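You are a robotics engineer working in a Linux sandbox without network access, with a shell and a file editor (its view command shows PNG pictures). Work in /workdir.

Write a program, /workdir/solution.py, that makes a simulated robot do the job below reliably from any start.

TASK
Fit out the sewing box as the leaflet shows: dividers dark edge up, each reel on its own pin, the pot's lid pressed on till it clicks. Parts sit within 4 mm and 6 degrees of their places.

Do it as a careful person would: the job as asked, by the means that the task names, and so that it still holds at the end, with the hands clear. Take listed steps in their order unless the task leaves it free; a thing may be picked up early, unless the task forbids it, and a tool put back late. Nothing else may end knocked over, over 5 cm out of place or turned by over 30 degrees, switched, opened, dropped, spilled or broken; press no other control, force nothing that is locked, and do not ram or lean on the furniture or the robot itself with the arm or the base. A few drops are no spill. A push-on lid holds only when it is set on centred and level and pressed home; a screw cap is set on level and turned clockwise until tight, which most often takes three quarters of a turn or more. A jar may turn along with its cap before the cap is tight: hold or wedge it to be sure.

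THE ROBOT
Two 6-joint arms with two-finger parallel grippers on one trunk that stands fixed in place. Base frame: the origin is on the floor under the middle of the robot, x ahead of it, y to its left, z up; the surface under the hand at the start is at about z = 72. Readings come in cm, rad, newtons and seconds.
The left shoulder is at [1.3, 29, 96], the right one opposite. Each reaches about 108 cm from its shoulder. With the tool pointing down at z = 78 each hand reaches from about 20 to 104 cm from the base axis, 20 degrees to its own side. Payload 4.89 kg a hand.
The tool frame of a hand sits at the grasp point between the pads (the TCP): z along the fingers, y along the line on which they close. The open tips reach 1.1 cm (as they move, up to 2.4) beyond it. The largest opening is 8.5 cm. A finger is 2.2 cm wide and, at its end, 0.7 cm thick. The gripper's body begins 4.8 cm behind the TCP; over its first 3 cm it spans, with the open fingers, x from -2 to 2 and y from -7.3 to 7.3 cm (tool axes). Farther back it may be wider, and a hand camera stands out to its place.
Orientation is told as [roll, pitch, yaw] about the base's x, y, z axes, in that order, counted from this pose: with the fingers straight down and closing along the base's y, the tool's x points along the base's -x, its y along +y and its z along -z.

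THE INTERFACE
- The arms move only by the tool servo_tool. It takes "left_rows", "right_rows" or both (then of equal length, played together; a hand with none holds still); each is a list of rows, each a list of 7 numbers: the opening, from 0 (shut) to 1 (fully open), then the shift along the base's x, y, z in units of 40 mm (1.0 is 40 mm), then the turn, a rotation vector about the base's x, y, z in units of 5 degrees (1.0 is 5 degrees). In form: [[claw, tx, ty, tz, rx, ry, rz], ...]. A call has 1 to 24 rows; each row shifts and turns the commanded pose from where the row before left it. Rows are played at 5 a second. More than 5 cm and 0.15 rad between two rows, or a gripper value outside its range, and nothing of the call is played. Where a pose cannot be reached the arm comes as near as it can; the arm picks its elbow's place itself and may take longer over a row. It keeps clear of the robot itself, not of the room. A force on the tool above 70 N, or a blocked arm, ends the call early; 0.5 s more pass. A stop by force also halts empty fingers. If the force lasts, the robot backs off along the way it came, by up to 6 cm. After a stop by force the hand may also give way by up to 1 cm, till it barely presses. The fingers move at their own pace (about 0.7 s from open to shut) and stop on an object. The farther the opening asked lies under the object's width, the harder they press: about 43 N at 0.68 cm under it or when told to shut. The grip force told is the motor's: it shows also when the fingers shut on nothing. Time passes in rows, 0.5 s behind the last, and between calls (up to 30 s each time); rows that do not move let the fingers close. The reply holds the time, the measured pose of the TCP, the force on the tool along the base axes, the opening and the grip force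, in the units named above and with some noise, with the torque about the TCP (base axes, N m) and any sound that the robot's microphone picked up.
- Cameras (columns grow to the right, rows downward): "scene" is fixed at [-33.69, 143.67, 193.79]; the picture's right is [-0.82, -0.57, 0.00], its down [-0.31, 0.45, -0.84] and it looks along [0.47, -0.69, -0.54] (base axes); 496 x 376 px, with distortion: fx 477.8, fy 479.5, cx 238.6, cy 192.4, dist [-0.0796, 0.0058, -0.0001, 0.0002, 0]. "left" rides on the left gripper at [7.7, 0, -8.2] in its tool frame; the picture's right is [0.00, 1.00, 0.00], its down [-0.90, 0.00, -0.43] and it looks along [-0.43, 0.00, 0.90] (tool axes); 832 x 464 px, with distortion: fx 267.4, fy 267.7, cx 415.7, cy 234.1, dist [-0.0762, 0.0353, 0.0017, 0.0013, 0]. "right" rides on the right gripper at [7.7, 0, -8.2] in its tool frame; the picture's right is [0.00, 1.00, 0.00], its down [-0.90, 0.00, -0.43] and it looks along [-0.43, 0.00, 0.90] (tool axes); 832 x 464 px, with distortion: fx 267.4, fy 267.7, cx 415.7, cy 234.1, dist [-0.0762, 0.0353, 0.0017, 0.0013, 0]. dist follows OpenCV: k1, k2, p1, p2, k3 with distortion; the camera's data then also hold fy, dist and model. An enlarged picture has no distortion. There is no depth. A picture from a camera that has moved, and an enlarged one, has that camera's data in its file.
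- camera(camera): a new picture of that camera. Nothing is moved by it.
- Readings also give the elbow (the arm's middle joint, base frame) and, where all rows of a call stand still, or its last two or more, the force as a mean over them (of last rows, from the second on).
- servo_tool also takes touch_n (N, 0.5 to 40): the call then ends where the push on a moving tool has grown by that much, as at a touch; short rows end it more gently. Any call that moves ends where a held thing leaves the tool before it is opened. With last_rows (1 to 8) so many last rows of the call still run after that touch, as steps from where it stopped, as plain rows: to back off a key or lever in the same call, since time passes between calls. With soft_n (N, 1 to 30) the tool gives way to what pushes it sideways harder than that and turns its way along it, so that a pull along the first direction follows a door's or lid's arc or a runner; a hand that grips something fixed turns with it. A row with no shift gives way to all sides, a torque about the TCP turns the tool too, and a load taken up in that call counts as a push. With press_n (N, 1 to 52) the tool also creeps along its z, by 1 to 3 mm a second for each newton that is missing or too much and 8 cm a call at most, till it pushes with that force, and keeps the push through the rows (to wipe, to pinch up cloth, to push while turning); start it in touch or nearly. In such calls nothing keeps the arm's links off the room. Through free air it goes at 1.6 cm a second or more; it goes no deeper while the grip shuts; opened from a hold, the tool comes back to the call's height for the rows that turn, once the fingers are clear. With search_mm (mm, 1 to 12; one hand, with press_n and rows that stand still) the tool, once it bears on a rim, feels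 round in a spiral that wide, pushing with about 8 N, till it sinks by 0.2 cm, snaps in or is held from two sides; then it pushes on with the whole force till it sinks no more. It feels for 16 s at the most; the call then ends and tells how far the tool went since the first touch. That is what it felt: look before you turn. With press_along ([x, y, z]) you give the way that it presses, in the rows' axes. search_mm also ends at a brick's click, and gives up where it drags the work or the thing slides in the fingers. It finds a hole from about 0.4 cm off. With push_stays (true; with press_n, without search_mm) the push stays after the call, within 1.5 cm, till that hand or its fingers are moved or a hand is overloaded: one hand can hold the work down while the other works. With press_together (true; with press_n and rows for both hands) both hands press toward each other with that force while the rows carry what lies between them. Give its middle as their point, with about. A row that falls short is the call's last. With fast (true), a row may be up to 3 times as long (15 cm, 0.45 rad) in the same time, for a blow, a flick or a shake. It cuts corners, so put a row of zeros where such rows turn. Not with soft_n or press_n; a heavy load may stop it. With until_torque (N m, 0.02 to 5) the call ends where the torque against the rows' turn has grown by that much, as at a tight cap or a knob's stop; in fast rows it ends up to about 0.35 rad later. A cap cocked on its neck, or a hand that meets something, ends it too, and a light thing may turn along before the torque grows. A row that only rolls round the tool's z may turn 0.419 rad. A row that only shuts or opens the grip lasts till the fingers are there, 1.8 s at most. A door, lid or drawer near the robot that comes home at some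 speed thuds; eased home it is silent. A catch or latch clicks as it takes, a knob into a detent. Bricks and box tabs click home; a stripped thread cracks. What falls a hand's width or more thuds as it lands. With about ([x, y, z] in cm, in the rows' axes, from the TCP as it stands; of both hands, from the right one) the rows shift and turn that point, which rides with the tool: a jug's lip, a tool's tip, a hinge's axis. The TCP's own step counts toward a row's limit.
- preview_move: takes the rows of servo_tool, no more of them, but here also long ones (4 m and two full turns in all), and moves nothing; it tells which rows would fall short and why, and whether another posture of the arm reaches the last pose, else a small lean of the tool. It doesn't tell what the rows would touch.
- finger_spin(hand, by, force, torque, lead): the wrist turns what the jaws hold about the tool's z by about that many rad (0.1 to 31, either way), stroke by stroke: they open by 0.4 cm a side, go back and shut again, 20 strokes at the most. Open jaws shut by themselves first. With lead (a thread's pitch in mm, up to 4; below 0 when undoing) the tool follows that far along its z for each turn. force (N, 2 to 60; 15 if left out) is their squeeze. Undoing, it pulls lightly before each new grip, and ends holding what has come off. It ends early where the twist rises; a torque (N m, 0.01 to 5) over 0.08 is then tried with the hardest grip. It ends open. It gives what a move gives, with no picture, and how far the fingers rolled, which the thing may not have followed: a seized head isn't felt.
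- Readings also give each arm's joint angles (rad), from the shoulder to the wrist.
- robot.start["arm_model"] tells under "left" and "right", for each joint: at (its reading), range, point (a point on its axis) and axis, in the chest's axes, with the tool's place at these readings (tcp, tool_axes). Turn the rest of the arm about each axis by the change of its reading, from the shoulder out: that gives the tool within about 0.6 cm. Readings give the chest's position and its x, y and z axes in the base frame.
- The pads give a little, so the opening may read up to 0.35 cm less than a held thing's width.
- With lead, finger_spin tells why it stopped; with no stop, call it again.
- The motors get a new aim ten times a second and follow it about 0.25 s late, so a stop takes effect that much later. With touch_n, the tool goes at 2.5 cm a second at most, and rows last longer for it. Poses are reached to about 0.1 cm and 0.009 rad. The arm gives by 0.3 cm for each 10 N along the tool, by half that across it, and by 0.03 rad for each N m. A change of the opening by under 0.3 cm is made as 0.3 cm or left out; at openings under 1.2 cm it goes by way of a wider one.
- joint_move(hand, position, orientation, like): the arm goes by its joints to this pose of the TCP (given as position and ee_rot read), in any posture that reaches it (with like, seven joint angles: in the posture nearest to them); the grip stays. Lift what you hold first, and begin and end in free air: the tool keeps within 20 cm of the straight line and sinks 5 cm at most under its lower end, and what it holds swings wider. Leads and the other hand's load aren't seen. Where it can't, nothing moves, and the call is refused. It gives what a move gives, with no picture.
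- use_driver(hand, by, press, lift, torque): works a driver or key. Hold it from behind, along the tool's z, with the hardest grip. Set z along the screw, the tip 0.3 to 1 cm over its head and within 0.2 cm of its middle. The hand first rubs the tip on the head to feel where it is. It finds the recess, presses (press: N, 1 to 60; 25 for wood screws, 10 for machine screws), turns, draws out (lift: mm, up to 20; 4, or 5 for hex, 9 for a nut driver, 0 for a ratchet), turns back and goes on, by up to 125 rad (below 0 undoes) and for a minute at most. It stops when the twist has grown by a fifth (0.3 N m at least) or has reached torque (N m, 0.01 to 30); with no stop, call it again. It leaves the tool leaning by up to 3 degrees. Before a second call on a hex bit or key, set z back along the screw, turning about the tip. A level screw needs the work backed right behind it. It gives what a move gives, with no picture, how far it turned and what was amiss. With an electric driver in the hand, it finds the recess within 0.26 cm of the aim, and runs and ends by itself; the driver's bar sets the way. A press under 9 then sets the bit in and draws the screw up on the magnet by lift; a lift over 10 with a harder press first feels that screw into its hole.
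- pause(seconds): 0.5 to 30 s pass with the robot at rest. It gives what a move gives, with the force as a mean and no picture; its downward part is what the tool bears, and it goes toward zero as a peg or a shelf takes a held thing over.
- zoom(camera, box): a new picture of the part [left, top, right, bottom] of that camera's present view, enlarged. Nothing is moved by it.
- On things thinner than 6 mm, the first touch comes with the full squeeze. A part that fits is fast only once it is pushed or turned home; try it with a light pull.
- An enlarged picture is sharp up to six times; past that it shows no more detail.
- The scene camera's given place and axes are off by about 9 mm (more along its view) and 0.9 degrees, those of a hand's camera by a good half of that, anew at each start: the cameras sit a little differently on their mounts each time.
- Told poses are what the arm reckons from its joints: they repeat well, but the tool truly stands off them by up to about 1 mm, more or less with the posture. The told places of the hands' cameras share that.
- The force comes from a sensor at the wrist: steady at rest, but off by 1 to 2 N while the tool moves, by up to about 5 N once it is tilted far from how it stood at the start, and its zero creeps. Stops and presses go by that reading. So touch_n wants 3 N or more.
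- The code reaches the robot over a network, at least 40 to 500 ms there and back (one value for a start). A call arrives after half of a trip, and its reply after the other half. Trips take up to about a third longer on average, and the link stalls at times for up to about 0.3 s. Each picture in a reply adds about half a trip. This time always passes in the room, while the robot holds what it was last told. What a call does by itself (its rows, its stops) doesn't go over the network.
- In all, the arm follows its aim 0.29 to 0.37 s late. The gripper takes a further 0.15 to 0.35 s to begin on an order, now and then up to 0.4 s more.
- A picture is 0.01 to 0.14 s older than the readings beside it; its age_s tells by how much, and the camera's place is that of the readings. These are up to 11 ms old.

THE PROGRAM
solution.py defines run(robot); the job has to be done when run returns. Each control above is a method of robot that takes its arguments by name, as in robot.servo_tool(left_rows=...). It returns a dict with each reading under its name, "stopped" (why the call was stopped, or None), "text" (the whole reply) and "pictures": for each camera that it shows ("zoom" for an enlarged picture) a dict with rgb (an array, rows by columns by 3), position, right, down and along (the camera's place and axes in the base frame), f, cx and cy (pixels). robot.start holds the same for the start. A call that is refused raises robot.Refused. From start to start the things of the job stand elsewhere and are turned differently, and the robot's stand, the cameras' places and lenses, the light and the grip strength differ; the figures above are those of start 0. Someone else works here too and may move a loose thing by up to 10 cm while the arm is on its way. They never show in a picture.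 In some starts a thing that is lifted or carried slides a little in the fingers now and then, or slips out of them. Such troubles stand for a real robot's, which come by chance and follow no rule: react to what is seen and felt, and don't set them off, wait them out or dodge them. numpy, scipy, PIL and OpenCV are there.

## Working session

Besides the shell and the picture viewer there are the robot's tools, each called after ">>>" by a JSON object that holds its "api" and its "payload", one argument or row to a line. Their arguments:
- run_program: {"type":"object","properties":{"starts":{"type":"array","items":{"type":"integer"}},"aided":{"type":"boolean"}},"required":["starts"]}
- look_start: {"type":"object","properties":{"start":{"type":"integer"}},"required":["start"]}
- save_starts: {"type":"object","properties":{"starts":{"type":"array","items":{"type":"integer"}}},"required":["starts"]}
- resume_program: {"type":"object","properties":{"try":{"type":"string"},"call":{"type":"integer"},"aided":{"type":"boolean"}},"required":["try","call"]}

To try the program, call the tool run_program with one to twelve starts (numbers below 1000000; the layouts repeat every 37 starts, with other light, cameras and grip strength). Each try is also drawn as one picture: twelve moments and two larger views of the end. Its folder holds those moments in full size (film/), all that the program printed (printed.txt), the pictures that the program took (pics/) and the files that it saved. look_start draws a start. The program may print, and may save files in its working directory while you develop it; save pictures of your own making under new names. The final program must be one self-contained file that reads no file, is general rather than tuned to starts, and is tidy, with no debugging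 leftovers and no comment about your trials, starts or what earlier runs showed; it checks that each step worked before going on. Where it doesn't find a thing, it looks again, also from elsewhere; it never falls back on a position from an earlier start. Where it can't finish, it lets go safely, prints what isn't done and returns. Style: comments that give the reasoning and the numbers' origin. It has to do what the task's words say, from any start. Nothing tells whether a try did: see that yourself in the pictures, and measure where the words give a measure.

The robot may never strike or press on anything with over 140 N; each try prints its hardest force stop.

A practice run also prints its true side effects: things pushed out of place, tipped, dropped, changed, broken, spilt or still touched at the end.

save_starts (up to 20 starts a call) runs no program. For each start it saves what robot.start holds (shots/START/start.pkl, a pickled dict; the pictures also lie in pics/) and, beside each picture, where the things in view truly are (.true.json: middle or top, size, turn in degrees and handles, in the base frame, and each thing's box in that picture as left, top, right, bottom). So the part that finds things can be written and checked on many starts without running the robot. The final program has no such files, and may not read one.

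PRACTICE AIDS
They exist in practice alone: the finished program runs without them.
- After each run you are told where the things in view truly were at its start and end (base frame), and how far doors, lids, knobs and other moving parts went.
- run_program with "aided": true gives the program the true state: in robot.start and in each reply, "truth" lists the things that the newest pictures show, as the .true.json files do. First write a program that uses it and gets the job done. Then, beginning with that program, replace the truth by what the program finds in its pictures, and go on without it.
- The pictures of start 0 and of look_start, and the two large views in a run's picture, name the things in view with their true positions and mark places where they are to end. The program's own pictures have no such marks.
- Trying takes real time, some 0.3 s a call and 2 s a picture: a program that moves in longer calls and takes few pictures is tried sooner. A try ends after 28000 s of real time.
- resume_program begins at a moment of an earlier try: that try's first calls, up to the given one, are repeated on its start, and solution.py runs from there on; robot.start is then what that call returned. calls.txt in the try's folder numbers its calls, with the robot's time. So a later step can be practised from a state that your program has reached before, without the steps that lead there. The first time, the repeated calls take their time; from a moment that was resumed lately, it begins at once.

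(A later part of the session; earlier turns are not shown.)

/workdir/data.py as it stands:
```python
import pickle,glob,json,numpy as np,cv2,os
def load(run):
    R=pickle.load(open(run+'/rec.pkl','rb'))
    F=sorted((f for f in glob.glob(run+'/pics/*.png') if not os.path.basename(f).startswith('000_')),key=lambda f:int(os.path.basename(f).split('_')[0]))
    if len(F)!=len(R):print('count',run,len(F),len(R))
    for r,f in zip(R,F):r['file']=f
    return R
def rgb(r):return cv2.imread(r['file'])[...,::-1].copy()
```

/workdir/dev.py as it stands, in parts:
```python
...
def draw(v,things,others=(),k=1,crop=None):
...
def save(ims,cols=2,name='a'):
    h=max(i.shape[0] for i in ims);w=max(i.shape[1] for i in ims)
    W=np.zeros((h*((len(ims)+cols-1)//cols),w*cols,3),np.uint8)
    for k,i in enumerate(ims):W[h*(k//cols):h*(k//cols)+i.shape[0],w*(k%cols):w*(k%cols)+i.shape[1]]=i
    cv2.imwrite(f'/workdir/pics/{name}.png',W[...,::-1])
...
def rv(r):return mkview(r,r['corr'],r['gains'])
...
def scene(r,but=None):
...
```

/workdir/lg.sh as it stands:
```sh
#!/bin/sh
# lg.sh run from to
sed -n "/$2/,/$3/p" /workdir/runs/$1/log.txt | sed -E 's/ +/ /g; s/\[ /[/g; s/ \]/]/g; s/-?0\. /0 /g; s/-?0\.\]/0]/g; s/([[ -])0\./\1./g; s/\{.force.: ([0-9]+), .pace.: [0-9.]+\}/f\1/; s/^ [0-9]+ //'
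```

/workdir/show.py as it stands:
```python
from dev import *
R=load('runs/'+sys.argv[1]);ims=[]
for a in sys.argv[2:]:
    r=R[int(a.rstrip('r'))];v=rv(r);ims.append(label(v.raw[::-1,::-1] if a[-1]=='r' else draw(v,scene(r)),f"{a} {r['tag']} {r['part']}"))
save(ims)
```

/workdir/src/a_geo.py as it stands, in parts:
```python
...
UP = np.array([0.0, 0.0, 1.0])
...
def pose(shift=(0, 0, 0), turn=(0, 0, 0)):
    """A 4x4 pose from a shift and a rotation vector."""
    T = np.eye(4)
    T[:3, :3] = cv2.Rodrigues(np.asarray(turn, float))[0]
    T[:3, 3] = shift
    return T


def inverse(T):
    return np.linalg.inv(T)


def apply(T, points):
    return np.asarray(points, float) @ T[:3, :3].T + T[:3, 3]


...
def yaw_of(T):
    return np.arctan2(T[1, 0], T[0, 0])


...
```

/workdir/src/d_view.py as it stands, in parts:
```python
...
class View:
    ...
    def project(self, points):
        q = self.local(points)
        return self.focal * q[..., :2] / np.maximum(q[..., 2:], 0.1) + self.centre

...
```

View /workdir/pics/a.png

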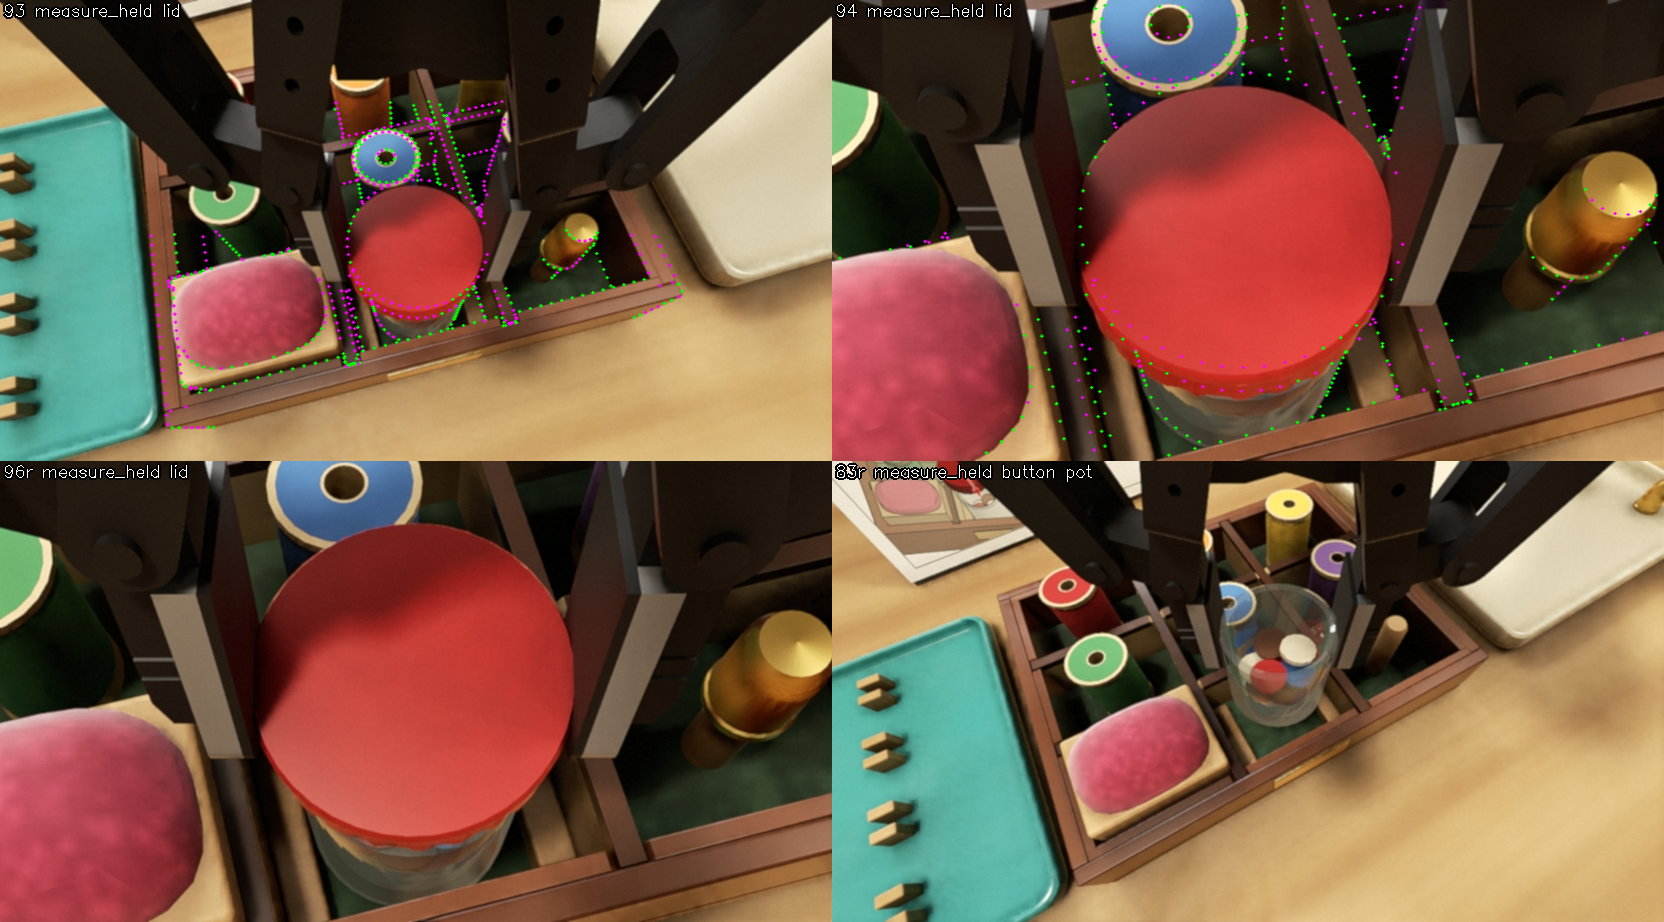

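```bash
cd /workdir && cat > lid.py <<'E'
from dev import *
np.set_printoptions(precision=2)
for run in sys.argv[1:]:
    R=load(run);print(run);n=0
    for i,r in enumerate(R):
        if r['part']=='lid' and (r['tag']=='measure_held' and R[i-1]['tag']!='measure_held' or r['tag'] in('check_seat','work','inspect')) or r['part']=='button pot' and r['tag']=='check_seat':
            t={x['name']:x for x in r['truth']}
            if 'sewing box' not in t:continue
            B=pose([*t['sewing box']['centre'][:2],72],UP*yaw_of(R[min(i+2,len(R)-1)]['box']))@pose((0,-5.4,0))
            f=R[min(i+1,len(R)-1)]['parts']['button pot'][2]
            print(' ',i,r['tag'][:7],r['part'][:3],*[f"{k[-3:]} {apply(inverse(B),t[k]['centre'])} t{t[k]['tilt']}" for k in('button pot','button pot lid') if k in t],'fitted',None if f is None else f[:3,3]+[0,5.4,0],'boxerr',(R[min(i+2,len(R)-1)]['box'][:2,3]-t['sewing box']['centre'][:2])@B[:2,:2])
E
python lid.py runs/009* runs/010_start{2,4,5,6,7,8,9,11}
```

```text
runs/009_start0
  88 check_s but pot [ 0.05 -0.01  3.1 ] t0 lid [34.24  5.42  1.1 ] t0 fitted [0.   0.03 1.08] boxerr [0.04 0.13]
  96 measure lid pot [ 0.05 -0.01  3.1 ] t0 lid [-0.05 -0.    7.1 ] t1 fitted [0.   0.03 1.08] boxerr [0.04 0.11]
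  98 check_s lid pot [0.05 0.09 3.1 ] t0 lid [0.05 0.09 5.1 ] t0 fitted [0.   0.03 1.08] boxerr [0.05 0.12]
  99 work lid pot [-0.04  0.3   3.1 ] t0 lid [-0.04  0.3   4.9 ] t0 fitted [0.   0.03 1.08] boxerr [0.05 0.12]
runs/009_start3
  99 check_s but pot [-0.02  0.03  3.1 ] t0 lid [33.81  6.83  1.1 ] t0 fitted [-0.03  0.02  1.1 ] boxerr [-0.   -0.06]
  107 measure lid pot [-0.02  0.03  3.1 ] t0 lid [-0.02  0.03  7.3 ] t0 fitted [-0.03  0.02  1.1 ] boxerr [-0.02 -0.06]
  109 check_s lid pot [-0.02  0.03  3.1 ] t0 lid [ 0.05 -0.04  5.1 ] t0 fitted [-0.03  0.02  1.1 ] boxerr [ 0.   -0.08]
  110 work lid pot [0.05 0.1  3.1 ] t0 lid [0.05 0.1  4.9 ] t0 fitted [-0.03  0.02  1.1 ] boxerr [ 0.   -0.08]
runs/010_start2
  78 check_s but pot [0.03 0.03 3.1 ] t0 lid [34.71  7.51  1.1 ] t0 fitted [0.01 0.03 1.11] boxerr [-0.06  0.05]
  86 measure lid pot [0.03 0.03 3.1 ] t0 lid [-0.04 -0.05  7.3 ] t0 fitted [0.01 0.03 1.11] boxerr [-0.08  0.08]
  88 check_s lid pot [0.03 0.03 3.1 ] t0 lid [0.03 0.03 5.1 ] t0 fitted [0.01 0.03 1.11] boxerr [-0.05  0.06]
  89 work lid pot [0.03 0.03 3.1 ] t0 lid [0.03 0.03 4.9 ] t0 fitted [0.01 0.03 1.11] boxerr [-0.05  0.06]
runs/010_start4
  82 check_s but pot [ 0.03 -0.05  3.1 ] t0 lid [33.53  7.57  1.1 ] t0 fitted [0.04 0.01 1.07] boxerr [-0.04  0.05]
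  90 measure lid pot [ 0.03 -0.05  3.1 ] t0 lid [-0.04  0.03  7.2 ] t0 fitted [0.04 0.01 1.07] boxerr [-0.02  0.06]
  92 check_s lid pot [ 0.03 -0.05  3.1 ] t0 lid [-0.04 -0.12  5.1 ] t0 fitted [0.04 0.01 1.07] boxerr [-0.02  0.06]
  93 work lid pot [-0.04 -0.12  3.1 ] t0 lid [-0.04 -0.12  4.9 ] t0 fitted [0.04 0.01 1.07] boxerr [-0.02  0.06]
runs/010_start5
  85 check_s but pot [-0.08 -0.    3.1 ] t0 lid [34.24  8.39  1.1 ] t0 fitted [0.06 0.01 1.09] boxerr [-0.24  0.01]
  93 measure lid pot [-0.07 -0.    3.1 ] t0 lid [-0.27 -0.11  7.  ] t0 fitted [0.06 0.01 1.09] boxerr [-0.29 -0.08]
  111 measure lid pot [-0.08  0.1   3.1 ] t0 lid [-0.27 -0.21  6.9 ] t4 fitted [0.06 0.01 1.09] boxerr [-0.27 -0.09]
  127 measure lid pot [-0.07 -0.    3.1 ] t0 lid [-0.27 -0.21  7.  ] t0 fitted [0.06 0.01 1.09] boxerr [-0.27 -0.1 ]
  141 measure lid pot [-0.08  0.1   3.1 ] t0 lid [-0.17 -0.01  7.  ] t1 fitted [0.06 0.01 1.09] boxerr [-0.28 -0.11]
  153 work lid pot [-0.08  0.1   3.1 ] t0 lid [34.43  8.6   1.1 ] t0 fitted [0.06 0.01 1.09] boxerr [-0.25 -0.08]
runs/010_start6
  82 check_s but pot [ 0.02 -0.06  3.1 ] t0 lid [34.23  8.48  1.1 ] t0 fitted [0.04 0.01 1.1 ] boxerr [ 0.03 -0.01]
  90 measure lid pot [ 0.02 -0.06  3.1 ] t0 lid [ 0.02 -0.06  7.2 ] t0 fitted [0.04 0.01 1.1 ] boxerr [ 0.02 -0.02]
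  92 check_s lid pot [ 0.02 -0.06  3.1 ] t0 lid [ 0.16 -0.05  5.1 ] t0 fitted [0.04 0.01 1.1 ] boxerr [ 0.05 -0.01]
  93 work lid pot [0.09 0.02 3.1 ] t0 lid [0.09 0.02 4.9 ] t0 fitted [0.04 0.01 1.1 ] boxerr [ 0.05 -0.01]
runs/010_start7
  104 check_s but pot [0.07 0.02 3.1 ] t0 lid [33.4   7.28  1.1 ] t0 fitted [0.09 0.03 1.13] boxerr [-0.11 -0.08]
  112 measure lid pot [0.07 0.02 3.1 ] t0 lid [-0.14 -0.04  7.4 ] t0 fitted [0.09 0.03 1.13] boxerr [-0.09 -0.07]
  132 measure lid pot [0.01 0.23 3.1 ] t0 lid [-0.   -0.05  7.4 ] t0 fitted [0.09 0.03 1.13] boxerr [-0.09 -0.06]
  146 measure lid pot [0.01 0.23 3.1 ] t0 lid [-0.08 -0.12  7.3 ] t0 fitted [0.09 0.03 1.13] boxerr [-0.09 -0.07]
  160 measure lid pot [0.01 0.23 3.1 ] t0 lid [ 0.06 -0.12  7.2 ] t0 fitted [0.09 0.03 1.13] boxerr [-0.11 -0.07]
  172 work lid pot [0.08 0.3  3.1 ] t0 lid [33.77  7.62  1.1 ] t0 fitted [0.09 0.03 1.13] boxerr [-0.08 -0.09]
runs/010_start8
  85 check_s but pot [-0.1  0.1  3.1] t0 lid [33.5   8.07  1.1 ] t0 fitted [-0.02  0.07  1.1 ] boxerr [-0.06  0.09]
  93 measure lid pot [-0.11  0.1   3.1 ] t0 lid [-0.11  0.1   7.3 ] t0 fitted [-0.02  0.07  1.1 ] boxerr [-0.03  0.11]
  99 check_s lid pot [-0.01  0.1   3.1 ] t0 lid [0.09 0.1  5.1 ] t0 fitted [-0.02  0.07  1.1 ] boxerr [-0.02  0.12]
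  100 work lid pot [-0.01  0.2   3.1 ] t0 lid [-0.01  0.2   4.9 ] t0 fitted [-0.02  0.07  1.1 ] boxerr [-0.02  0.12]
runs/010_start9
  98 check_s but pot [-0.   0.   3.1] t0 lid [34.7  7.7  1.1] t0 fitted [-0.    0.04  1.11] boxerr [0.02 0.01]
  106 measure lid pot [-0.   0.   3.1] t0 lid [-0.1  0.   7.3] t1 fitted [-0.    0.04  1.11] boxerr [-0.01  0.  ]
  120 measure lid pot [-0.   0.   3.1] t0 lid [ 0.1 -0.1  7.2] t0 fitted [-0.    0.04  1.11] boxerr [ 0.01 -0.01]
  126 check_s lid pot [-0.   0.   3.1] t0 lid [-0.   0.   5.1] t0 fitted [-0.    0.04  1.11] boxerr [-0.01 -0.01]
  127 work lid pot [-0.   0.   3.1] t0 lid [-0.   0.   4.9] t0 fitted [-0.    0.04  1.11] boxerr [-0.01 -0.01]
runs/010_start11
  101 check_s but pot [-0.11  0.    3.1 ] t0 lid [35.04  6.77  1.1 ] t0 fitted [-0.02  0.04  1.1 ] boxerr [-0.13 -0.  ]
  109 measure lid pot [-0.11  0.    3.1 ] t0 lid [-0.21  0.    7.3 ] t0 fitted [-0.02  0.04  1.1 ] boxerr [-0.11  0.01]
  111 check_s lid pot [-0.12  0.    3.1 ] t0 lid [-0.12  0.    5.1 ] t0 fitted [-0.02  0.04  1.1 ] boxerr [-0.12  0.01]
  112 work lid pot [-0.12  0.    3.1 ] t0 lid [-0.12  0.    4.9 ] t0 fitted [-0.02  0.04  1.1 ] boxerr [-0.12  0.01]
```

```bash
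cd /workdir && for r in 9 8 7; do echo "== $r"; ./lg.sh 010_start$r "fit_part lid" "cpu" | grep -E "plan|feel True| held|settle" | sed -E 's/M\[[^]]*\] op [0-9.]+//' | cut -c1-120 | head -30; done
```

```text
== 9
c385 plan right [0 0 2.32][180 0 180]
c388 settle F[1. -.2 -.3]  z 9.96
c396 held [.02 0 2.32][-179.8 -.1 -179.8] F[1. -.1 .3]  [.01 .12 2.32][-.5 -.3 .1]
c403 settle F[1.2 -.3 .1]  [-.06 -.03 1.03][-.1 .2 .1]
c404 feel True f4 F[1.4 -.4 .1]  [-.02 -.01 .7][.1 0 .1]
c408 held [.13 0 2.19][-179.8 0 -179.8] F[1.5 -.3 .5]  [-.09 .04 2.42][.2 -.3 .1]
c411 settle F[.8 -.3 .3]  [-.02 -.02 1.12][-.1 .2 .1]
c412 feel True f4 F[.7 -.5 .5]  [-.03 0 .93][-.1 .2 .1]
c416 held [.01 .01 2.34][-179.9 0 -179.8] F[1.2 -.2 .3]  [.15 -.02 2.14][.1 -.2 -.4]
c420 settle F[.8 -.8 -.1]  [.12 -.07 1.07][.1 -.2 .1]
c421 feel True f4 F[.9 -.9 1.5]  [.12 -.04 .77][.1 -.2 .1]
c425 held [0 0 2.34][-179.9 0 -179.8] F[1.4 -.8 .2]  [0 0 2.17][-.2 .1 .1]
c427 settle F[1.6 .2 -.4]  [-.12 .02 1.1][.3 .1 -.3]
c428 feel True f4 F[1.1 0 1.2]  [-.18 .08 .74][.3 .1 -.3]
c432 held [.01 .01 2.34][-180 0 -179.8] F[1. 0 .3]  [0 0 2.23][-.4 .1 .3]
c439 settle F[1.1 -.9 0]  [.03 -.13 1.04][.2 0 .2]
c440 feel True f4 F[1.4 -.6 .7]  [-.05 -.12 .74][.2 0 .2]
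c444 held [.02 0 2.32][-180 0 -179.8] F[1.8 -.2 1.2]  [-.05 .05 2.26][-.1 -.4 .3]
c445 settle F[1.2 -.4 .5]  [0 .14 1.17][.2 0 -.3]
c446 feel True f4 F[.7 -.3 1.2]  [-.01 .14 .76][.2 0 -.3]
c451 settle F[.8 0 -.2]  [24.05 -26.1 3.56][-.1 .1 -.8]
c453 feel True {'pace': .3} F[1.7 -.1 1.7]  [24.05 -26.15 -3.92][.2 -.3 -.3]
c455 plan right [0 0 2.32][180 0 180]
c458 settle F[.8 -.2 .1]  z 9.96
c466 held [-.05 0 2.32][179.8 -.2 179.9] F[1.1 -.6 .3]  [.01 -.07 2.22][0 -.3 -.1]
c467 settle F[1.3 -.6 .5]  [-.01 .02 1.11][.1 -.3 -.1]
c468 feel True f4 F[1.2 -1.5 .5]  [.02 .06 .66][0 -.2 -.1]
c472 held [-.07 0 2.3][179.8 4.4 179.9] F[1.4 -.2 .4]  [.03 -.03 2.25][.2 -4.6 .2]
c476 held [-.08 0 2.3][179.8 4.5 179.9] F[1.4 -.5 .3]  [.01 0 1.75][0 .1 -.1]
c477 settle F[1.2 -.7 .6]  [.01 -.02 1.11][0 .1 -.2]
== 8
c335 plan right [0 0 2.32][180 0 180]
c340 settle F[-.5 .1 .1]  z 10.01
c348 held [.04 .02 2.28][-180 .3 179.9] F[-.2 -.3 .5]  [.03 .05 2.33][0 0 0]
c349 settle F[-.4 -.2 .3]  [0 0 1.12][0 -.1 0]
c351 feel True f5 F[-.2 0 2.]  [-.06 .02 .37][0 -.1 0]
c355 held [-.11 .02 2.35][179.9 23.4 179.8] F[-.3 0 .7]  [.17 .04 2.16][.1 -23.2 0]
c359 held [-.13 .01 2.36][179.9 23.4 179.8] F[-2.2 -.8 .8]  [-.03 .01 1.6][.3 0 .1]
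c363 settle F[-1.9 -.7 .9]  [.04 -.01 1.13][.3 0 0]
c365 feel True f5 F[-1.7 -1.1 1.5]  [.01 -.05 -.12][.3 .1 0]
c372 feel True f4 F[-.1 -.3 2.]  z 8.02
== 7
c442 plan left [0 0 2.32][180 0 180]
c445 settle F[.1 -.2 -.3]  z 9.98
c453 held [-.03 .06 2.19][180 .2 180] F[.5 -.2 .3]  [0 .11 2.39][-.2 -.2 -.1]
c454 settle F[-.1 .7 .7]  [0 -.02 1.13][.2 -.1 -.1]
c455 feel True f4 F[.1 .7 .5]  [.02 0 .37][.2 .3 -.1]
c459 held [.07 .05 2.1][179.9 18.6 180] F[-.9 .1 -.5]  [-.17 -.05 2.35][.2 -18.3 -.2]
c463 held [.06 .06 2.1][179.9 18.6 180] F[.4 -.3 1.7]  [.02 -.05 1.77][0 -.2 .2]
c467 settle F[-.2 .7 4.3]  [-.03 -.02 1.11][.3 -.1 -.2]
c468 feel True f4 F[.1 -.7 .9]  [-.04 -.08 .48][.2 0 -.2]
c472 held [-.37 .06 1.98][179.9 46.3 180] F[-.2 0 2.]  [.41 -.02 2.22][.3 -27.5 -.4]
c476 held [-.35 .06 1.97][179.9 46.3 180] F[-.1 -1.9 2.8]  [-.01 .01 1.73][-.2 -.3 .1]
c478 settle F[.8 -2.2 6.5]  [.12 -.07 1.1][.1 .4 .1]
c479 feel True f4 F[-.2 -1.7 3.9]  [.06 .02 .77][.1 .4 .1]
c483 held [-.2 .05 1.8][179.9 46.3 180] F[.1 -1.3 2.6]  [.02 -.12 2.48][.2 0 0]
c489 settle F[.2 -1.6 2.8]  [-.17 .08 1.1][-.1 .1 0]
c490 feel True f4 F[.4 -1.9 3.3]  [-.15 .11 .92][0 .1 -.1]
c494 held [-.21 .05 1.89][179.9 41.7 180] F[.1 -1.8 3.7]  [-.05 0 2.24][.1 4.3 -.1]
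c498 held [-.19 .04 1.89][179.9 41.7 180] F[.1 -1.3 3.]  [-.03 -.06 1.82][-.2 0 -.1]
c499 settle F[-.9 -1.5 3.1]  [-.01 -.11 1.1][.2 0 0]
c500 feel True f4 F[-.2 -1.7 3.8]  [-.05 -.07 .9][.2 0 0]
c504 held [-.18 .05 1.87][179.9 41.7 180] F[-.2 -1.7 2.8]  [-.03 0 2.35][-.2 0 0]
c510 settle F[-.8 -1.1 2.9]  [.08 .15 1.1][.2 0 0]
c511 feel True f4 F[.6 -1.7 3.7]  [.09 .15 .81][.2 0 0]
c512 settle F[-.5 -.6 3.2]  [23.12 -25.18 3.44][-.1 0 0]
c513 feel True {'pace': .3} F[.2 -1.3 4.5]  [23.16 -25.19 -3.22][-.1 -.1 -.1]
c515 plan left [0 0 2.32][180 0 180]
c519 settle F[.4 .2 .5]  z 9.96
c527 held [.02 .06 2.21][-179.9 .3 -179.8] F[-.4 -.1 1.1]  [0 -.03 2.39][0 0 -.1]
c528 settle F[.2 -.1 .8]  [.01 0 1.11][-.1 0 -.1]
c529 feel True f4 F[.4 0 1.6]  [.07 .01 .75][-.1 0 -.1]
```

```bash
cd /workdir && python - <<'E'
from dev import *
for run,a,b in(('010_start7',112,128),('010_start8',93,100),('010_start9',120,127)):
    R=load('runs/'+run)
    print(run,[(i,t['tilt'],t['centre'][2]) for i in range(a,b,2) for t in R[i]['truth'] if t['name']=='button pot lid'])
print([t for t in R[120]['truth'] if 'pot' in t['name']])
E
python show.py 010_start7 113r 117 121 125
```

```text
010_start7 [(112, 0, 79.4), (114, 10, 79.3), (116, 8, 78.7), (118, 8, 79.2), (120, 19, 78.8), (122, 2, 79.4), (124, 1, 79.2), (126, 4, 78.8)]
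010_start8 [(93, 0, 79.3), (95, 10, 79.3), (97, 13, 78.8), (99, 0, 77.1)]
010_start9 [(120, 0, 79.2), (122, 5, 79.2), (124, 0, 78.7), (126, 0, 77.1)]
[{'name': 'button pot', 'centre': [61.6, -9.0, 75.1], 'size': [4.3, 4.3, 4.2], 'yaw': -89.0, 'tilt': 0, 'foot_top_z': [73.0, 77.2]}, {'name': 'button pot lid', 'centre': [61.5, -9.1, 79.2], 'size': [4.9, 4.9, 1.1], 'yaw': -89.0, 'tilt': 0, 'foot_top_z': [78.6, 79.8]}]
```

View /workdir/pics/a.png

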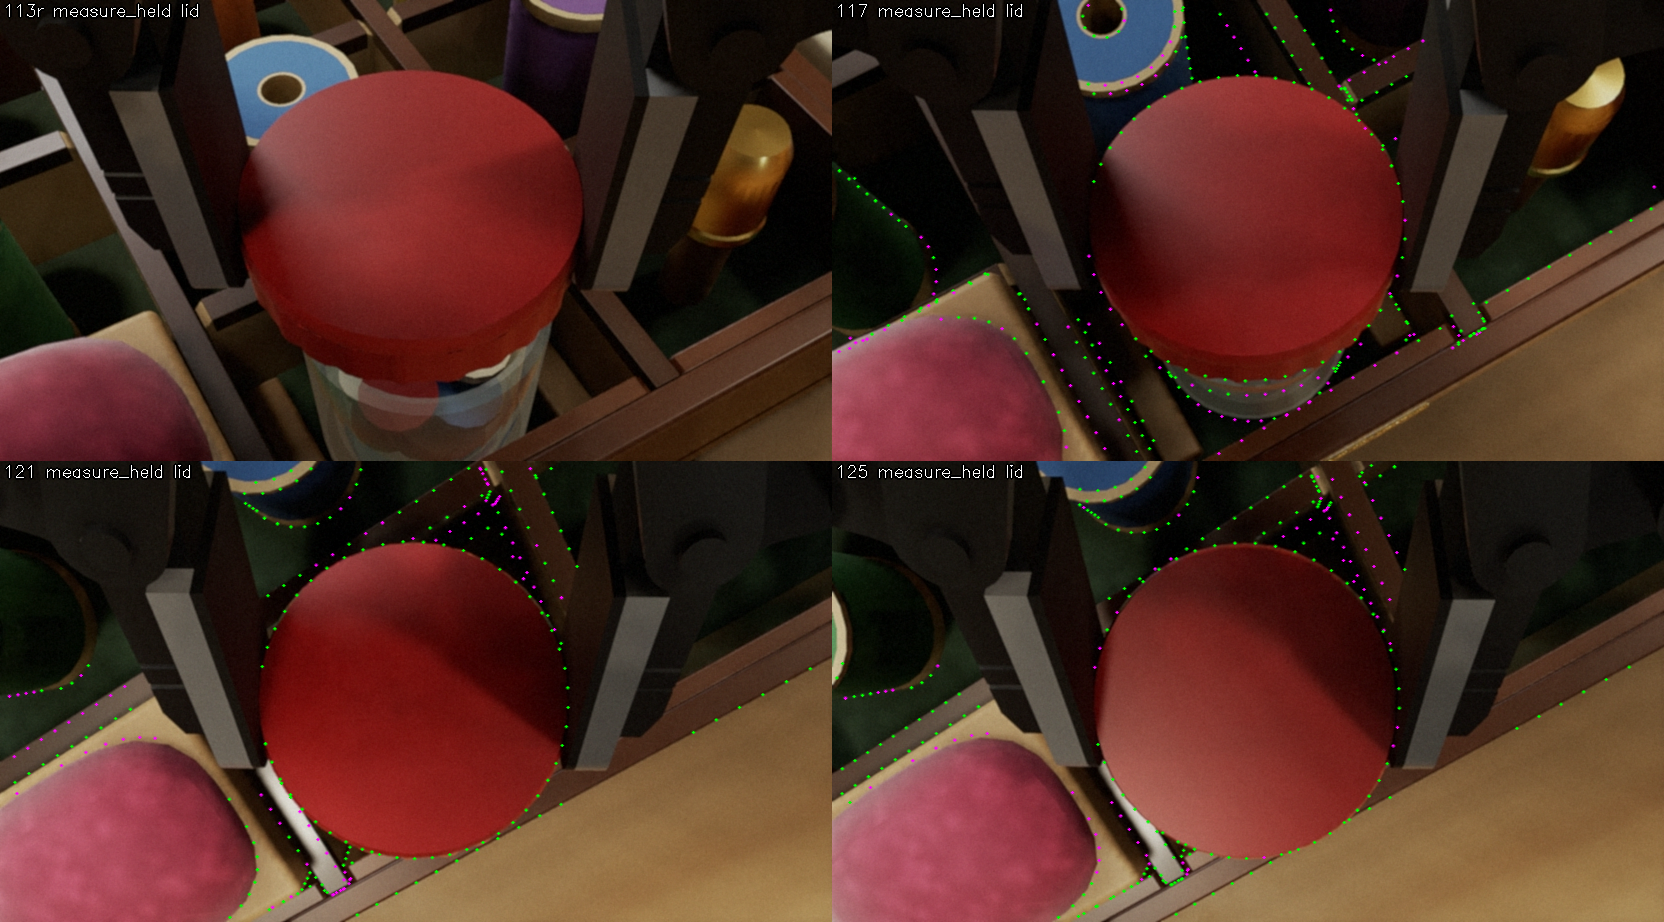

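```bash
cd /workdir && for r in runs/010*; do echo $r $(grep -E "fit_part|line_up" $r/log.txt | awk '/fit_part/{printf " %s",substr($4,1,3)} /line_up/{printf "|"}'); done; ./lg.sh 010_start7 "fit_part left" "fit_part red" | grep -E "_part|plan|feel True| held|settle|track box|lower" | sed -E 's/M\[[^]]*\] op [0-9.]+//' | cut -c1-120 | head -42
```

```text
runs/010_start1 bac| fro| lef|| rig| red
runs/010_start10 bac| fro| lef| rig| red
runs/010_start11 bac| fro| lef| rig| red| ora| yel| gre| blu| pur| pin| but| thi| lid|
runs/010_start2 bac| fro| lef| rig| red| ora| yel| gre| blu| pur| pin| but| thi| lid|
runs/010_start4 bac| fro| lef|| rig| red| ora| yel| gre| blu| pur| pin| but| thi| lid|
runs/010_start5 bac| fro| lef| rig| red| ora| yel| gre| blu| pur| pin| but| thi| lid||||||||||||||||||||||||
runs/010_start6 bac| fro| lef| rig|| red| ora| yel| gre| blu| pur| pin| but| thi| lid|
runs/010_start7 bac| fro| lef|||||| rig|| red| ora| yel| gre| blu|| pur| pin| but| thi| lid||||||||||||||||||||||||
runs/010_start8 bac| fro| lef| rig| red| ora| yel| gre| blu| pur| pin| but| thi| lid||
runs/010_start9 bac| fro| lef|| rig| red| ora| yel| gre| blu| pur| pin| but| thi| lid||||||||
c75 fit_part left short divider
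c75 plan left [0 0 3.53][180 0 180]
c78 settle F[1.4 .5 .5]  z 10.04
c86 track box .75 [-.02 0 -.02][0 0 0]
c86 held [.04 .07 3.07][-179.9 .1 180] F[.8 .4 .4]  [.07 .03 4.68][.1 -.3 -.1]
c86 lower_divider left short divider
c88 feel True f10 F[.2 .2 1.5]  [-.03 -.99 3.09][-.2 .1 -.1]
c91 track box .78 [.01 -.01 -.01][0 0 0]
c91 held [.05 .07 3.36][-179.7 .2 -179.9] F[1. .6 .5]  [-.02 -.02 3.66][0 -.1 -.2]
c94 settle F[.2 .8 .4]  [.11 .02 3.42][.1 -2.2 .2]
c98 feel True f9 F[2.9 2.2 .7]  [-.12 .03 1.27][.4 -.5 .1]
c102 track box .88 [.06 -.21 0][0 0 .2]
c102 held [.13 .06 2.66][-179.7 .2 179.8] F[.5 .3 -.3]  [.18 -.03 4.99][0 -.1 .2]
c102 lower_divider left short divider
c103 feel True {} F[0 .6 1.1]  [-.04 -.97 3.49][0 .2 -.3]
c104 feel True f10 F[-.4 .6 1.1]  [-.06 -.97 3.48][0 .2 -.3]
c107 track box .69 [-.02 -.01 0][0 0 0]
c107 held [.03 .08 3.33][-179.8 .4 -180] F[.6 .5 .4]  [.09 -.08 3.71][0 0 -.1]
c112 settle F[.4 .8 -.1]  [.1 -.01 3.39][-.1 -2.3 0]
c114 feel True f8 F[1.5 2.2 -.5]  [0 0 2.3][.3 -2.4 0]
c115 feel True f6 F[1.7 4. -.2]  [-.04 -.01 2.31][0 -1.4 .1]
c116 feel True f9 F[2.5 1.5 -.4]  [-.1 .01 1.22][-.1 -.4 .1]
c120 track box .92 [.05 -.15 0][0 0 .3]
c120 held [.02 .06 3.15][-179.8 .4 -179.9] F[.6 .5 .2]  [.16 -.02 4.46][.1 .3 -.7]
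c120 lower_divider left short divider
c122 feel True f10 F[.6 .3 .3]  [0 -.93 2.95][-.1 -.1 .2]
c125 track box .78 [-.01 -.01 .01][0 0 0]
c125 held [.02 .06 3.31][-179.7 .3 -179.8] F[1.2 -.3 .3]  [0 -.01 3.69][0 .1 .1]
c127 settle F[1.2 .1 -.7]  [.22 -.13 3.39][0 -2.5 .1]
c131 feel True f9 F[-2.4 3.2 .7]  [-.04 -.03 1.8][.1 .1 0]
c135 track box .62 [.06 -.02 -.02][0 0 .3]
c135 held [.12 .07 3.49][-179.8 .3 -180] F[0 .9 .3]  [-.13 -.02 4.15][.2 0 -.2]
c135 lower_divider left short divider
c137 feel True f10 F[.6 .7 .8]  [.03 -.94 2.5][0 -.2 -.2]
c140 track box .90 [.04 .01 .02][0 0 0]
c140 held [.03 .07 3.18][-179.7 .1 -179.8] F[.9 .5 .1]  [-.01 -.07 3.64][0 -.2 -.4]
c144 settle F[.4 0 0]  [.01 .07 3.41][0 -1.8 .1]
c148 feel True f9 F[3.3 1.3 -.4]  [-.25 .14 1.14][0 -.2 0]
c152 track box .89 [-.1 -.27 0][0 0 .4]
c152 held [.05 .08 3.17][-179.8 .1 -179.9] F[.7 0 .1]  [.27 -.11 4.36][0 -.1 .1]
c152 lower_divider left short divider
c154 feel True f10 F[1.4 .3 .3]  [.03 -.95 2.75][0 .1 0]
```

```bash
cd /workdir && ./lg.sh 010_start9 "fit_part back" "fit_part left" | grep -E "_part|plan|feel True| held|settle|track|lower|locate|!|recheck" | sed -E 's/M\[[^]]*\] op [0-9.]+//' | cut -c1-120 | head -48;  ./lg.sh 010_start11 "fit_part front" "line_up" | sed -E 's/M\[[^]]*\] op [0-9.]+//' | cut -c1-120
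```

```text
c6 fit_part back long divider
c9 locate box .86[67.9 -9.5 72.5] .71[67.9 -9.5 72.5]
c11 locate box .87[67.4 -8.7 72.2] .67[67.4 -8.7 72.2]
c13 locate box .90[67.7 -9.4 72.2] .74[67.7 -9.4 72.2]
c15 locate box .91[67.6 -9.4 72.] .68[67.6 -9.4 72.]
c17 locate box .90[67.6 -9.4 72.] .68[67.6 -9.4 72.]
c21 locate left short divider .43[67. -22.2 71.7]
c21 locate red reel .77[76.2 -40.5 72.3]
c21 locate orange reel .87[69.5 -28.7 72.5]
c21 locate yellow reel .84[76.1 -46.3 72.4]
c21 locate green reel .87[76.1 -28.7 72.4]
c21 locate blue reel .86[69.5 -34.5 72.5]
c21 locate purple reel .87[76.1 -34.5 72.4]
c21 locate pincushion .89[62.7 -30.5 72.5]
c21 locate button pot .80[62.6 -39.5 72.6]
c21 locate thimble .89[62.4 -46.3 72.4] .36[76.1 -48.6 72.4]
c21 locate lid .93[69.3 -43.7 72.5]
c25 locate red reel .76[76.2 -40.6 72.2] .68[75.9 -40.5 72.4] .40[74.8 -39.9 73.4]
c25 locate orange reel .84[69.5 -28.7 72.5]
c25 locate yellow reel .77[76. -46.3 72.5] .76[75.9 -46.3 72.6] .53[76.4 -46.6 71.7] .51[75.1 -45.7 73.3]
c25 locate green reel .80[76.1 -28.7 72.4] .77[76. -28.7 72.4] .37[70.9 -18.7 72.1]
c25 locate blue reel .78[69.5 -34.5 72.4] .77[69.5 -34.5 72.4]
c25 locate purple reel .85[76. -34.5 72.4] .80[76. -34.5 72.5]
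c25 locate pincushion .79[62.6 -30.4 72.6] .77[62.6 -30.4 72.6] .41[62.2 -29.8 73.5]
c25 locate button pot .85[62.6 -39.4 72.8]
c25 locate thimble .91[62.4 -46.2 72.5] .48[77.9 -47. 72.7] .44[77.9 -48.5 73.2] .44[77.6 -48.3 71.9]
c25 locate lid .89[69.3 -43.7 72.5]
c29 locate yellow reel .79[76. -46.3 72.5] .79[76. -46.3 72.5]
c29 locate button pot .77[62.7 -39.5 72.7] .77[62.7 -39.5 72.7] .53[62.7 -39.5 73.1] .46[62.7 -39.5 71.9]
c29 locate thimble .93[62.5 -46.3 72.5] .41[76.4 -47.1 72.1] .40[77.4 -45.2 72.3] .37[77.5 -45.3 73.1]
c29 locate lid .97[69.4 -43.7 72.5]
c33 locate red reel .87[76. -40.5 72.5]
c33 locate orange reel .93[69.6 -28.6 72.5]
c33 locate yellow reel .87[76. -46.3 72.5]
c33 locate green reel .88[76.1 -28.7 72.5]
c33 locate blue reel .88[69.6 -34.4 72.5]
c33 locate purple reel .84[76.1 -34.5 72.5]
c33 locate lid .91[69.3 -43.6 72.5]
c37 locate back long divider .48[89.7 -1.2 72.8]
c37 locate green reel .90[76. -28.7 72.4]
c41 locate box .86[67.3 -9.7 71.9] .71[67.3 -9.7 71.9]
c43 locate box .92[67.4 -9.9 71.9] .71[67.4 -9.9 71.9]
c45 locate box .89[68.1 -9.7 72.] .73[68.1 -9.7 72.]
c47 locate box .88[67.6 -9.5 71.9] .68[67.6 -9.5 71.9]
c49 locate box .90[67.7 -9.5 72.] .71[67.7 -9.5 72.]
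c53 locate back long divider .88[66.9 16.5 72.4] .70[75.6 16.6 72.1] .67[75.6 16.6 72.1] .52[62.4 14.1 72.5]
c53 locate left short divider .97[71.2 16.5 72.5] .96[62.4 16.5 72.5] .72[71.2 16.5 72.1] .64[66.8 11.6 72.5]
c53 plan left [-1.55 0 3.53][180 0 180]
c46 fit_part front long divider
c46 take front long divider
c46 plan left [-1.55 0 3.53][180 0 180]
c48 look 16 recheck
c48 track part .61 [.91 .05 .05][0 0 0]
c48 plan left [-1.55 0 3.53][180 0 180]
c50 look 17 recheck
c50 track part .63 [.13 .01 .03][0 0 0]
c52 settle F[-1.3 .8 0]  z 9.97
c53 feel False f5 F[-.8 -.6 .9]  z 3.52
c54 look 18 recheck
c54 track part .34 [.17 0 .02][0 0 .1]
c54 ! TROUBLE it is no longer where it was
c54 recover front long divider
c55 jaws (2.3,) F[-.4 .9 1.]  z 3.54
c56 survey
c58 look 19 survey
c60 look 20 survey
c60 locate back long divider .87[75.6 26.5 72.4] .55[62.4 24.1 72.5] .54[71.2 24.1 72.4] .54[71.2 24.1 72.4]
c60 locate left short divider .92[62.4 26.6 72.5] .91[71.2 26.5 72.4] .64[75.6 24.2 72.5] .64[75.6 28.9 72.4]
c60 take front long divider
c60 plan left [-1.55 0 3.53][180 0 180]
c62 look 21 recheck
c62 track part .99 [-.02 -.03 .03][0 0 0]
c64 settle F[-1.1 .5 0]  z 10.11
c65 feel False f5 F[-.6 .5 .8]  z 3.99
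c66 look 22 recheck
c66 track part .96 [.01 .01 .01][0 0 0]
c67 jaws (-.09999999999999998,) F[-.9 .7 .9]  [-25.12 11.33 -.46][.1 -.1 -1.2]
c68 line_up front long divider
```

```bash
cd /workdir && for r in runs/010*; do echo $r; ./lg.sh ${r#runs/} "fit_part back" "fit_part red" | grep -E "f9" | sed -E 's/M\[[^]]*\] op [0-9.]+//; s/ feel True f9//; s/\[[^]]*\]$//' | tr '\n' ';' ; echo; done; python - <<'E'
from dev import *
R=load('runs/010_start7')
print([(i,r['tag']) for i,r in enumerate(R[:27])])
ims=[]
for i in(8,):
    r=R[i];v=rv(r);X=R[10]['parts']['left short divider'][1];X2=R[10]['parts']['right short divider'][1]
    for Y in X,X2:
        c=v.project(apply(Y,UP*1.4));s=3.2
        ims.append(cv2.warpAffine(v.raw,np.array([[s,0,416-s*c[0]],[0,s,130-s*c[1]]]),(832,260),flags=cv2.INTER_CUBIC)[::-1,::-1])
ims+=[draw(rv(R[i]),scene(R[i])) for i in (26,28)]
save(ims)
E
```

```text
runs/010_start1
c46 F[.4 -.5 1.4]  [-.16 -.03 0];c71 F[0 -1.3 .5]  [-.2 -.05 .02];c113 feel False f9 F[1.4 2.2 8.3]  [-.18 .01 -.03];c140 F[.7 .3 1.7]  [-.21 -.02 -.02];
runs/010_start10
c46 feel False f9 F[.9 -1.2 7.6]  [-.23 .03 -.01];c73 F[.1 -1. .7]  [-.2 .01 -.01];c101 F[2.5 1.5 1.8]  [-.24 .02 -.03];c128 F[.7 .7 1.1]  [-.22 .03 0];
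runs/010_start11
c42 feel False f9 F[-3.2 1.2 8.5]  [-.23 .01 .01];c85 F[-1.4 -.2 -.2]  [-.17 0 0];c115 F[-1.8 .6 2.5]  [-.2 .01 .01];c141 F[-.9 -.2 1.8]  [-.18 -.01 -.01];
runs/010_start2
c41 F[.4 -.6 -.5]  [-.2 .02 .01];c72 F[.6 -.5 1.6]  [-.15 -.04 0];c97 F[.4 .5 .2]  [-.13 -.03 .01];c122 F[.8 .4 .6]  [-.15 -.04 -.02];
runs/010_start4
c46 F[0 -.5 1.4]  [-.17 .01 .03];c74 F[.2 .1 1.2]  [-.18 -.02 .02];c107 F[1.2 -.1 .5]  [-.14 .05 1.15];c122 F[.6 -.4 1.7]  [-.09 .05 -.01];c148 F[.2 -.2 1.2]  [-.1 -.03 -.02];
runs/010_start5
c43 F[-1.4 -2.6 .8]  [-.18 .01 0];c72 F[-.6 -.1 .6]  [-.15 .02 -.01];c105 F[.8 0 .3]  [-.25 -.04 0];c133 F[1.2 .1 1.2]  [-.19 -.08 -.01];
runs/010_start6
c47 F[-.2 -.1 1.1]  [-.14 -.03 -.02];c73 F[-1. -.5 2.1]  [-.18 -.01 -.04];c102 F[0 .8 .6]  [-.15 .02 -.01];c128 F[-.3 -.4 -.4]  [-.13 -.02 1.15];c148 F[-.7 0 .4]  [-.12 -.04 -.02];
runs/010_start7
c42 F[1.3 .6 -.7]  [-.15 -.01 -.02];c71 F[1.5 .8 .8]  [-.15 -.05 -.05];c98 F[2.9 2.2 .7]  [-.12 .03 1.27];c116 F[2.5 1.5 -.4]  [-.1 .01 1.22];c131 F[-2.4 3.2 .7]  [-.04 -.03 1.8];c148 F[3.3 1.3 -.4]  [-.25 .14 1.14];c164 F[-.3 3.2 1.2]  [-.15 -.06 2.01];c179 F[1. .5 .8]  [-.07 .07 -.02];c210 F[.3 .1 1.3]  [-.14 -.04 1.67];c224 F[.2 -.1 1.]  [-.14 .02 -.01];
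runs/010_start8
c44 F[.1 .2 1.5]  [-.15 0 -.03];c76 feel False f9 F[-3.1 -1.7 7.8]  [-.14 0 -.01];c109 F[.3 .4 1.]  [-.29 .05 .01];c135 F[-.5 1. 1.2]  [-.18 0 -.01];
runs/010_start9
c75 feel False f9 F[-.9 -2.1 7.2]  [-.26 .02 -.01];c114 F[-.2 -.4 .4]  [-.23 .01 .01];c143 F[2.9 .7 0]  [-.15 -.01 1.25];c159 feel False f9 F[.6 1.8 7.8]  [-.25 0 0];c190 F[-.1 .3 1.]  [-.22 0 0];
[(0, 'find_box'), (1, 'find_box'), (2, 'calibrate'), (3, 'calibrate'), (4, 'calibrate'), (5, 'calibrate'), (6, 'calibrate'), (7, 'survey'), (8, 'survey'), (9, 'recheck'), (10, 'recheck'), (11, 'measure_held'), (12, 'measure_held'), (13, 'measure_held'), (14, 'measure_held'), (15, 'check_seat'), (16, 'recheck'), (17, 'recheck'), (18, 'measure_held'), (19, 'measure_held'), (20, 'measure_held'), (21, 'measure_held'), (22, 'check_seat'), (23, 'recheck'), (24, 'recheck'), (25, 'measure_held'), (26, 'measure_held')]
```

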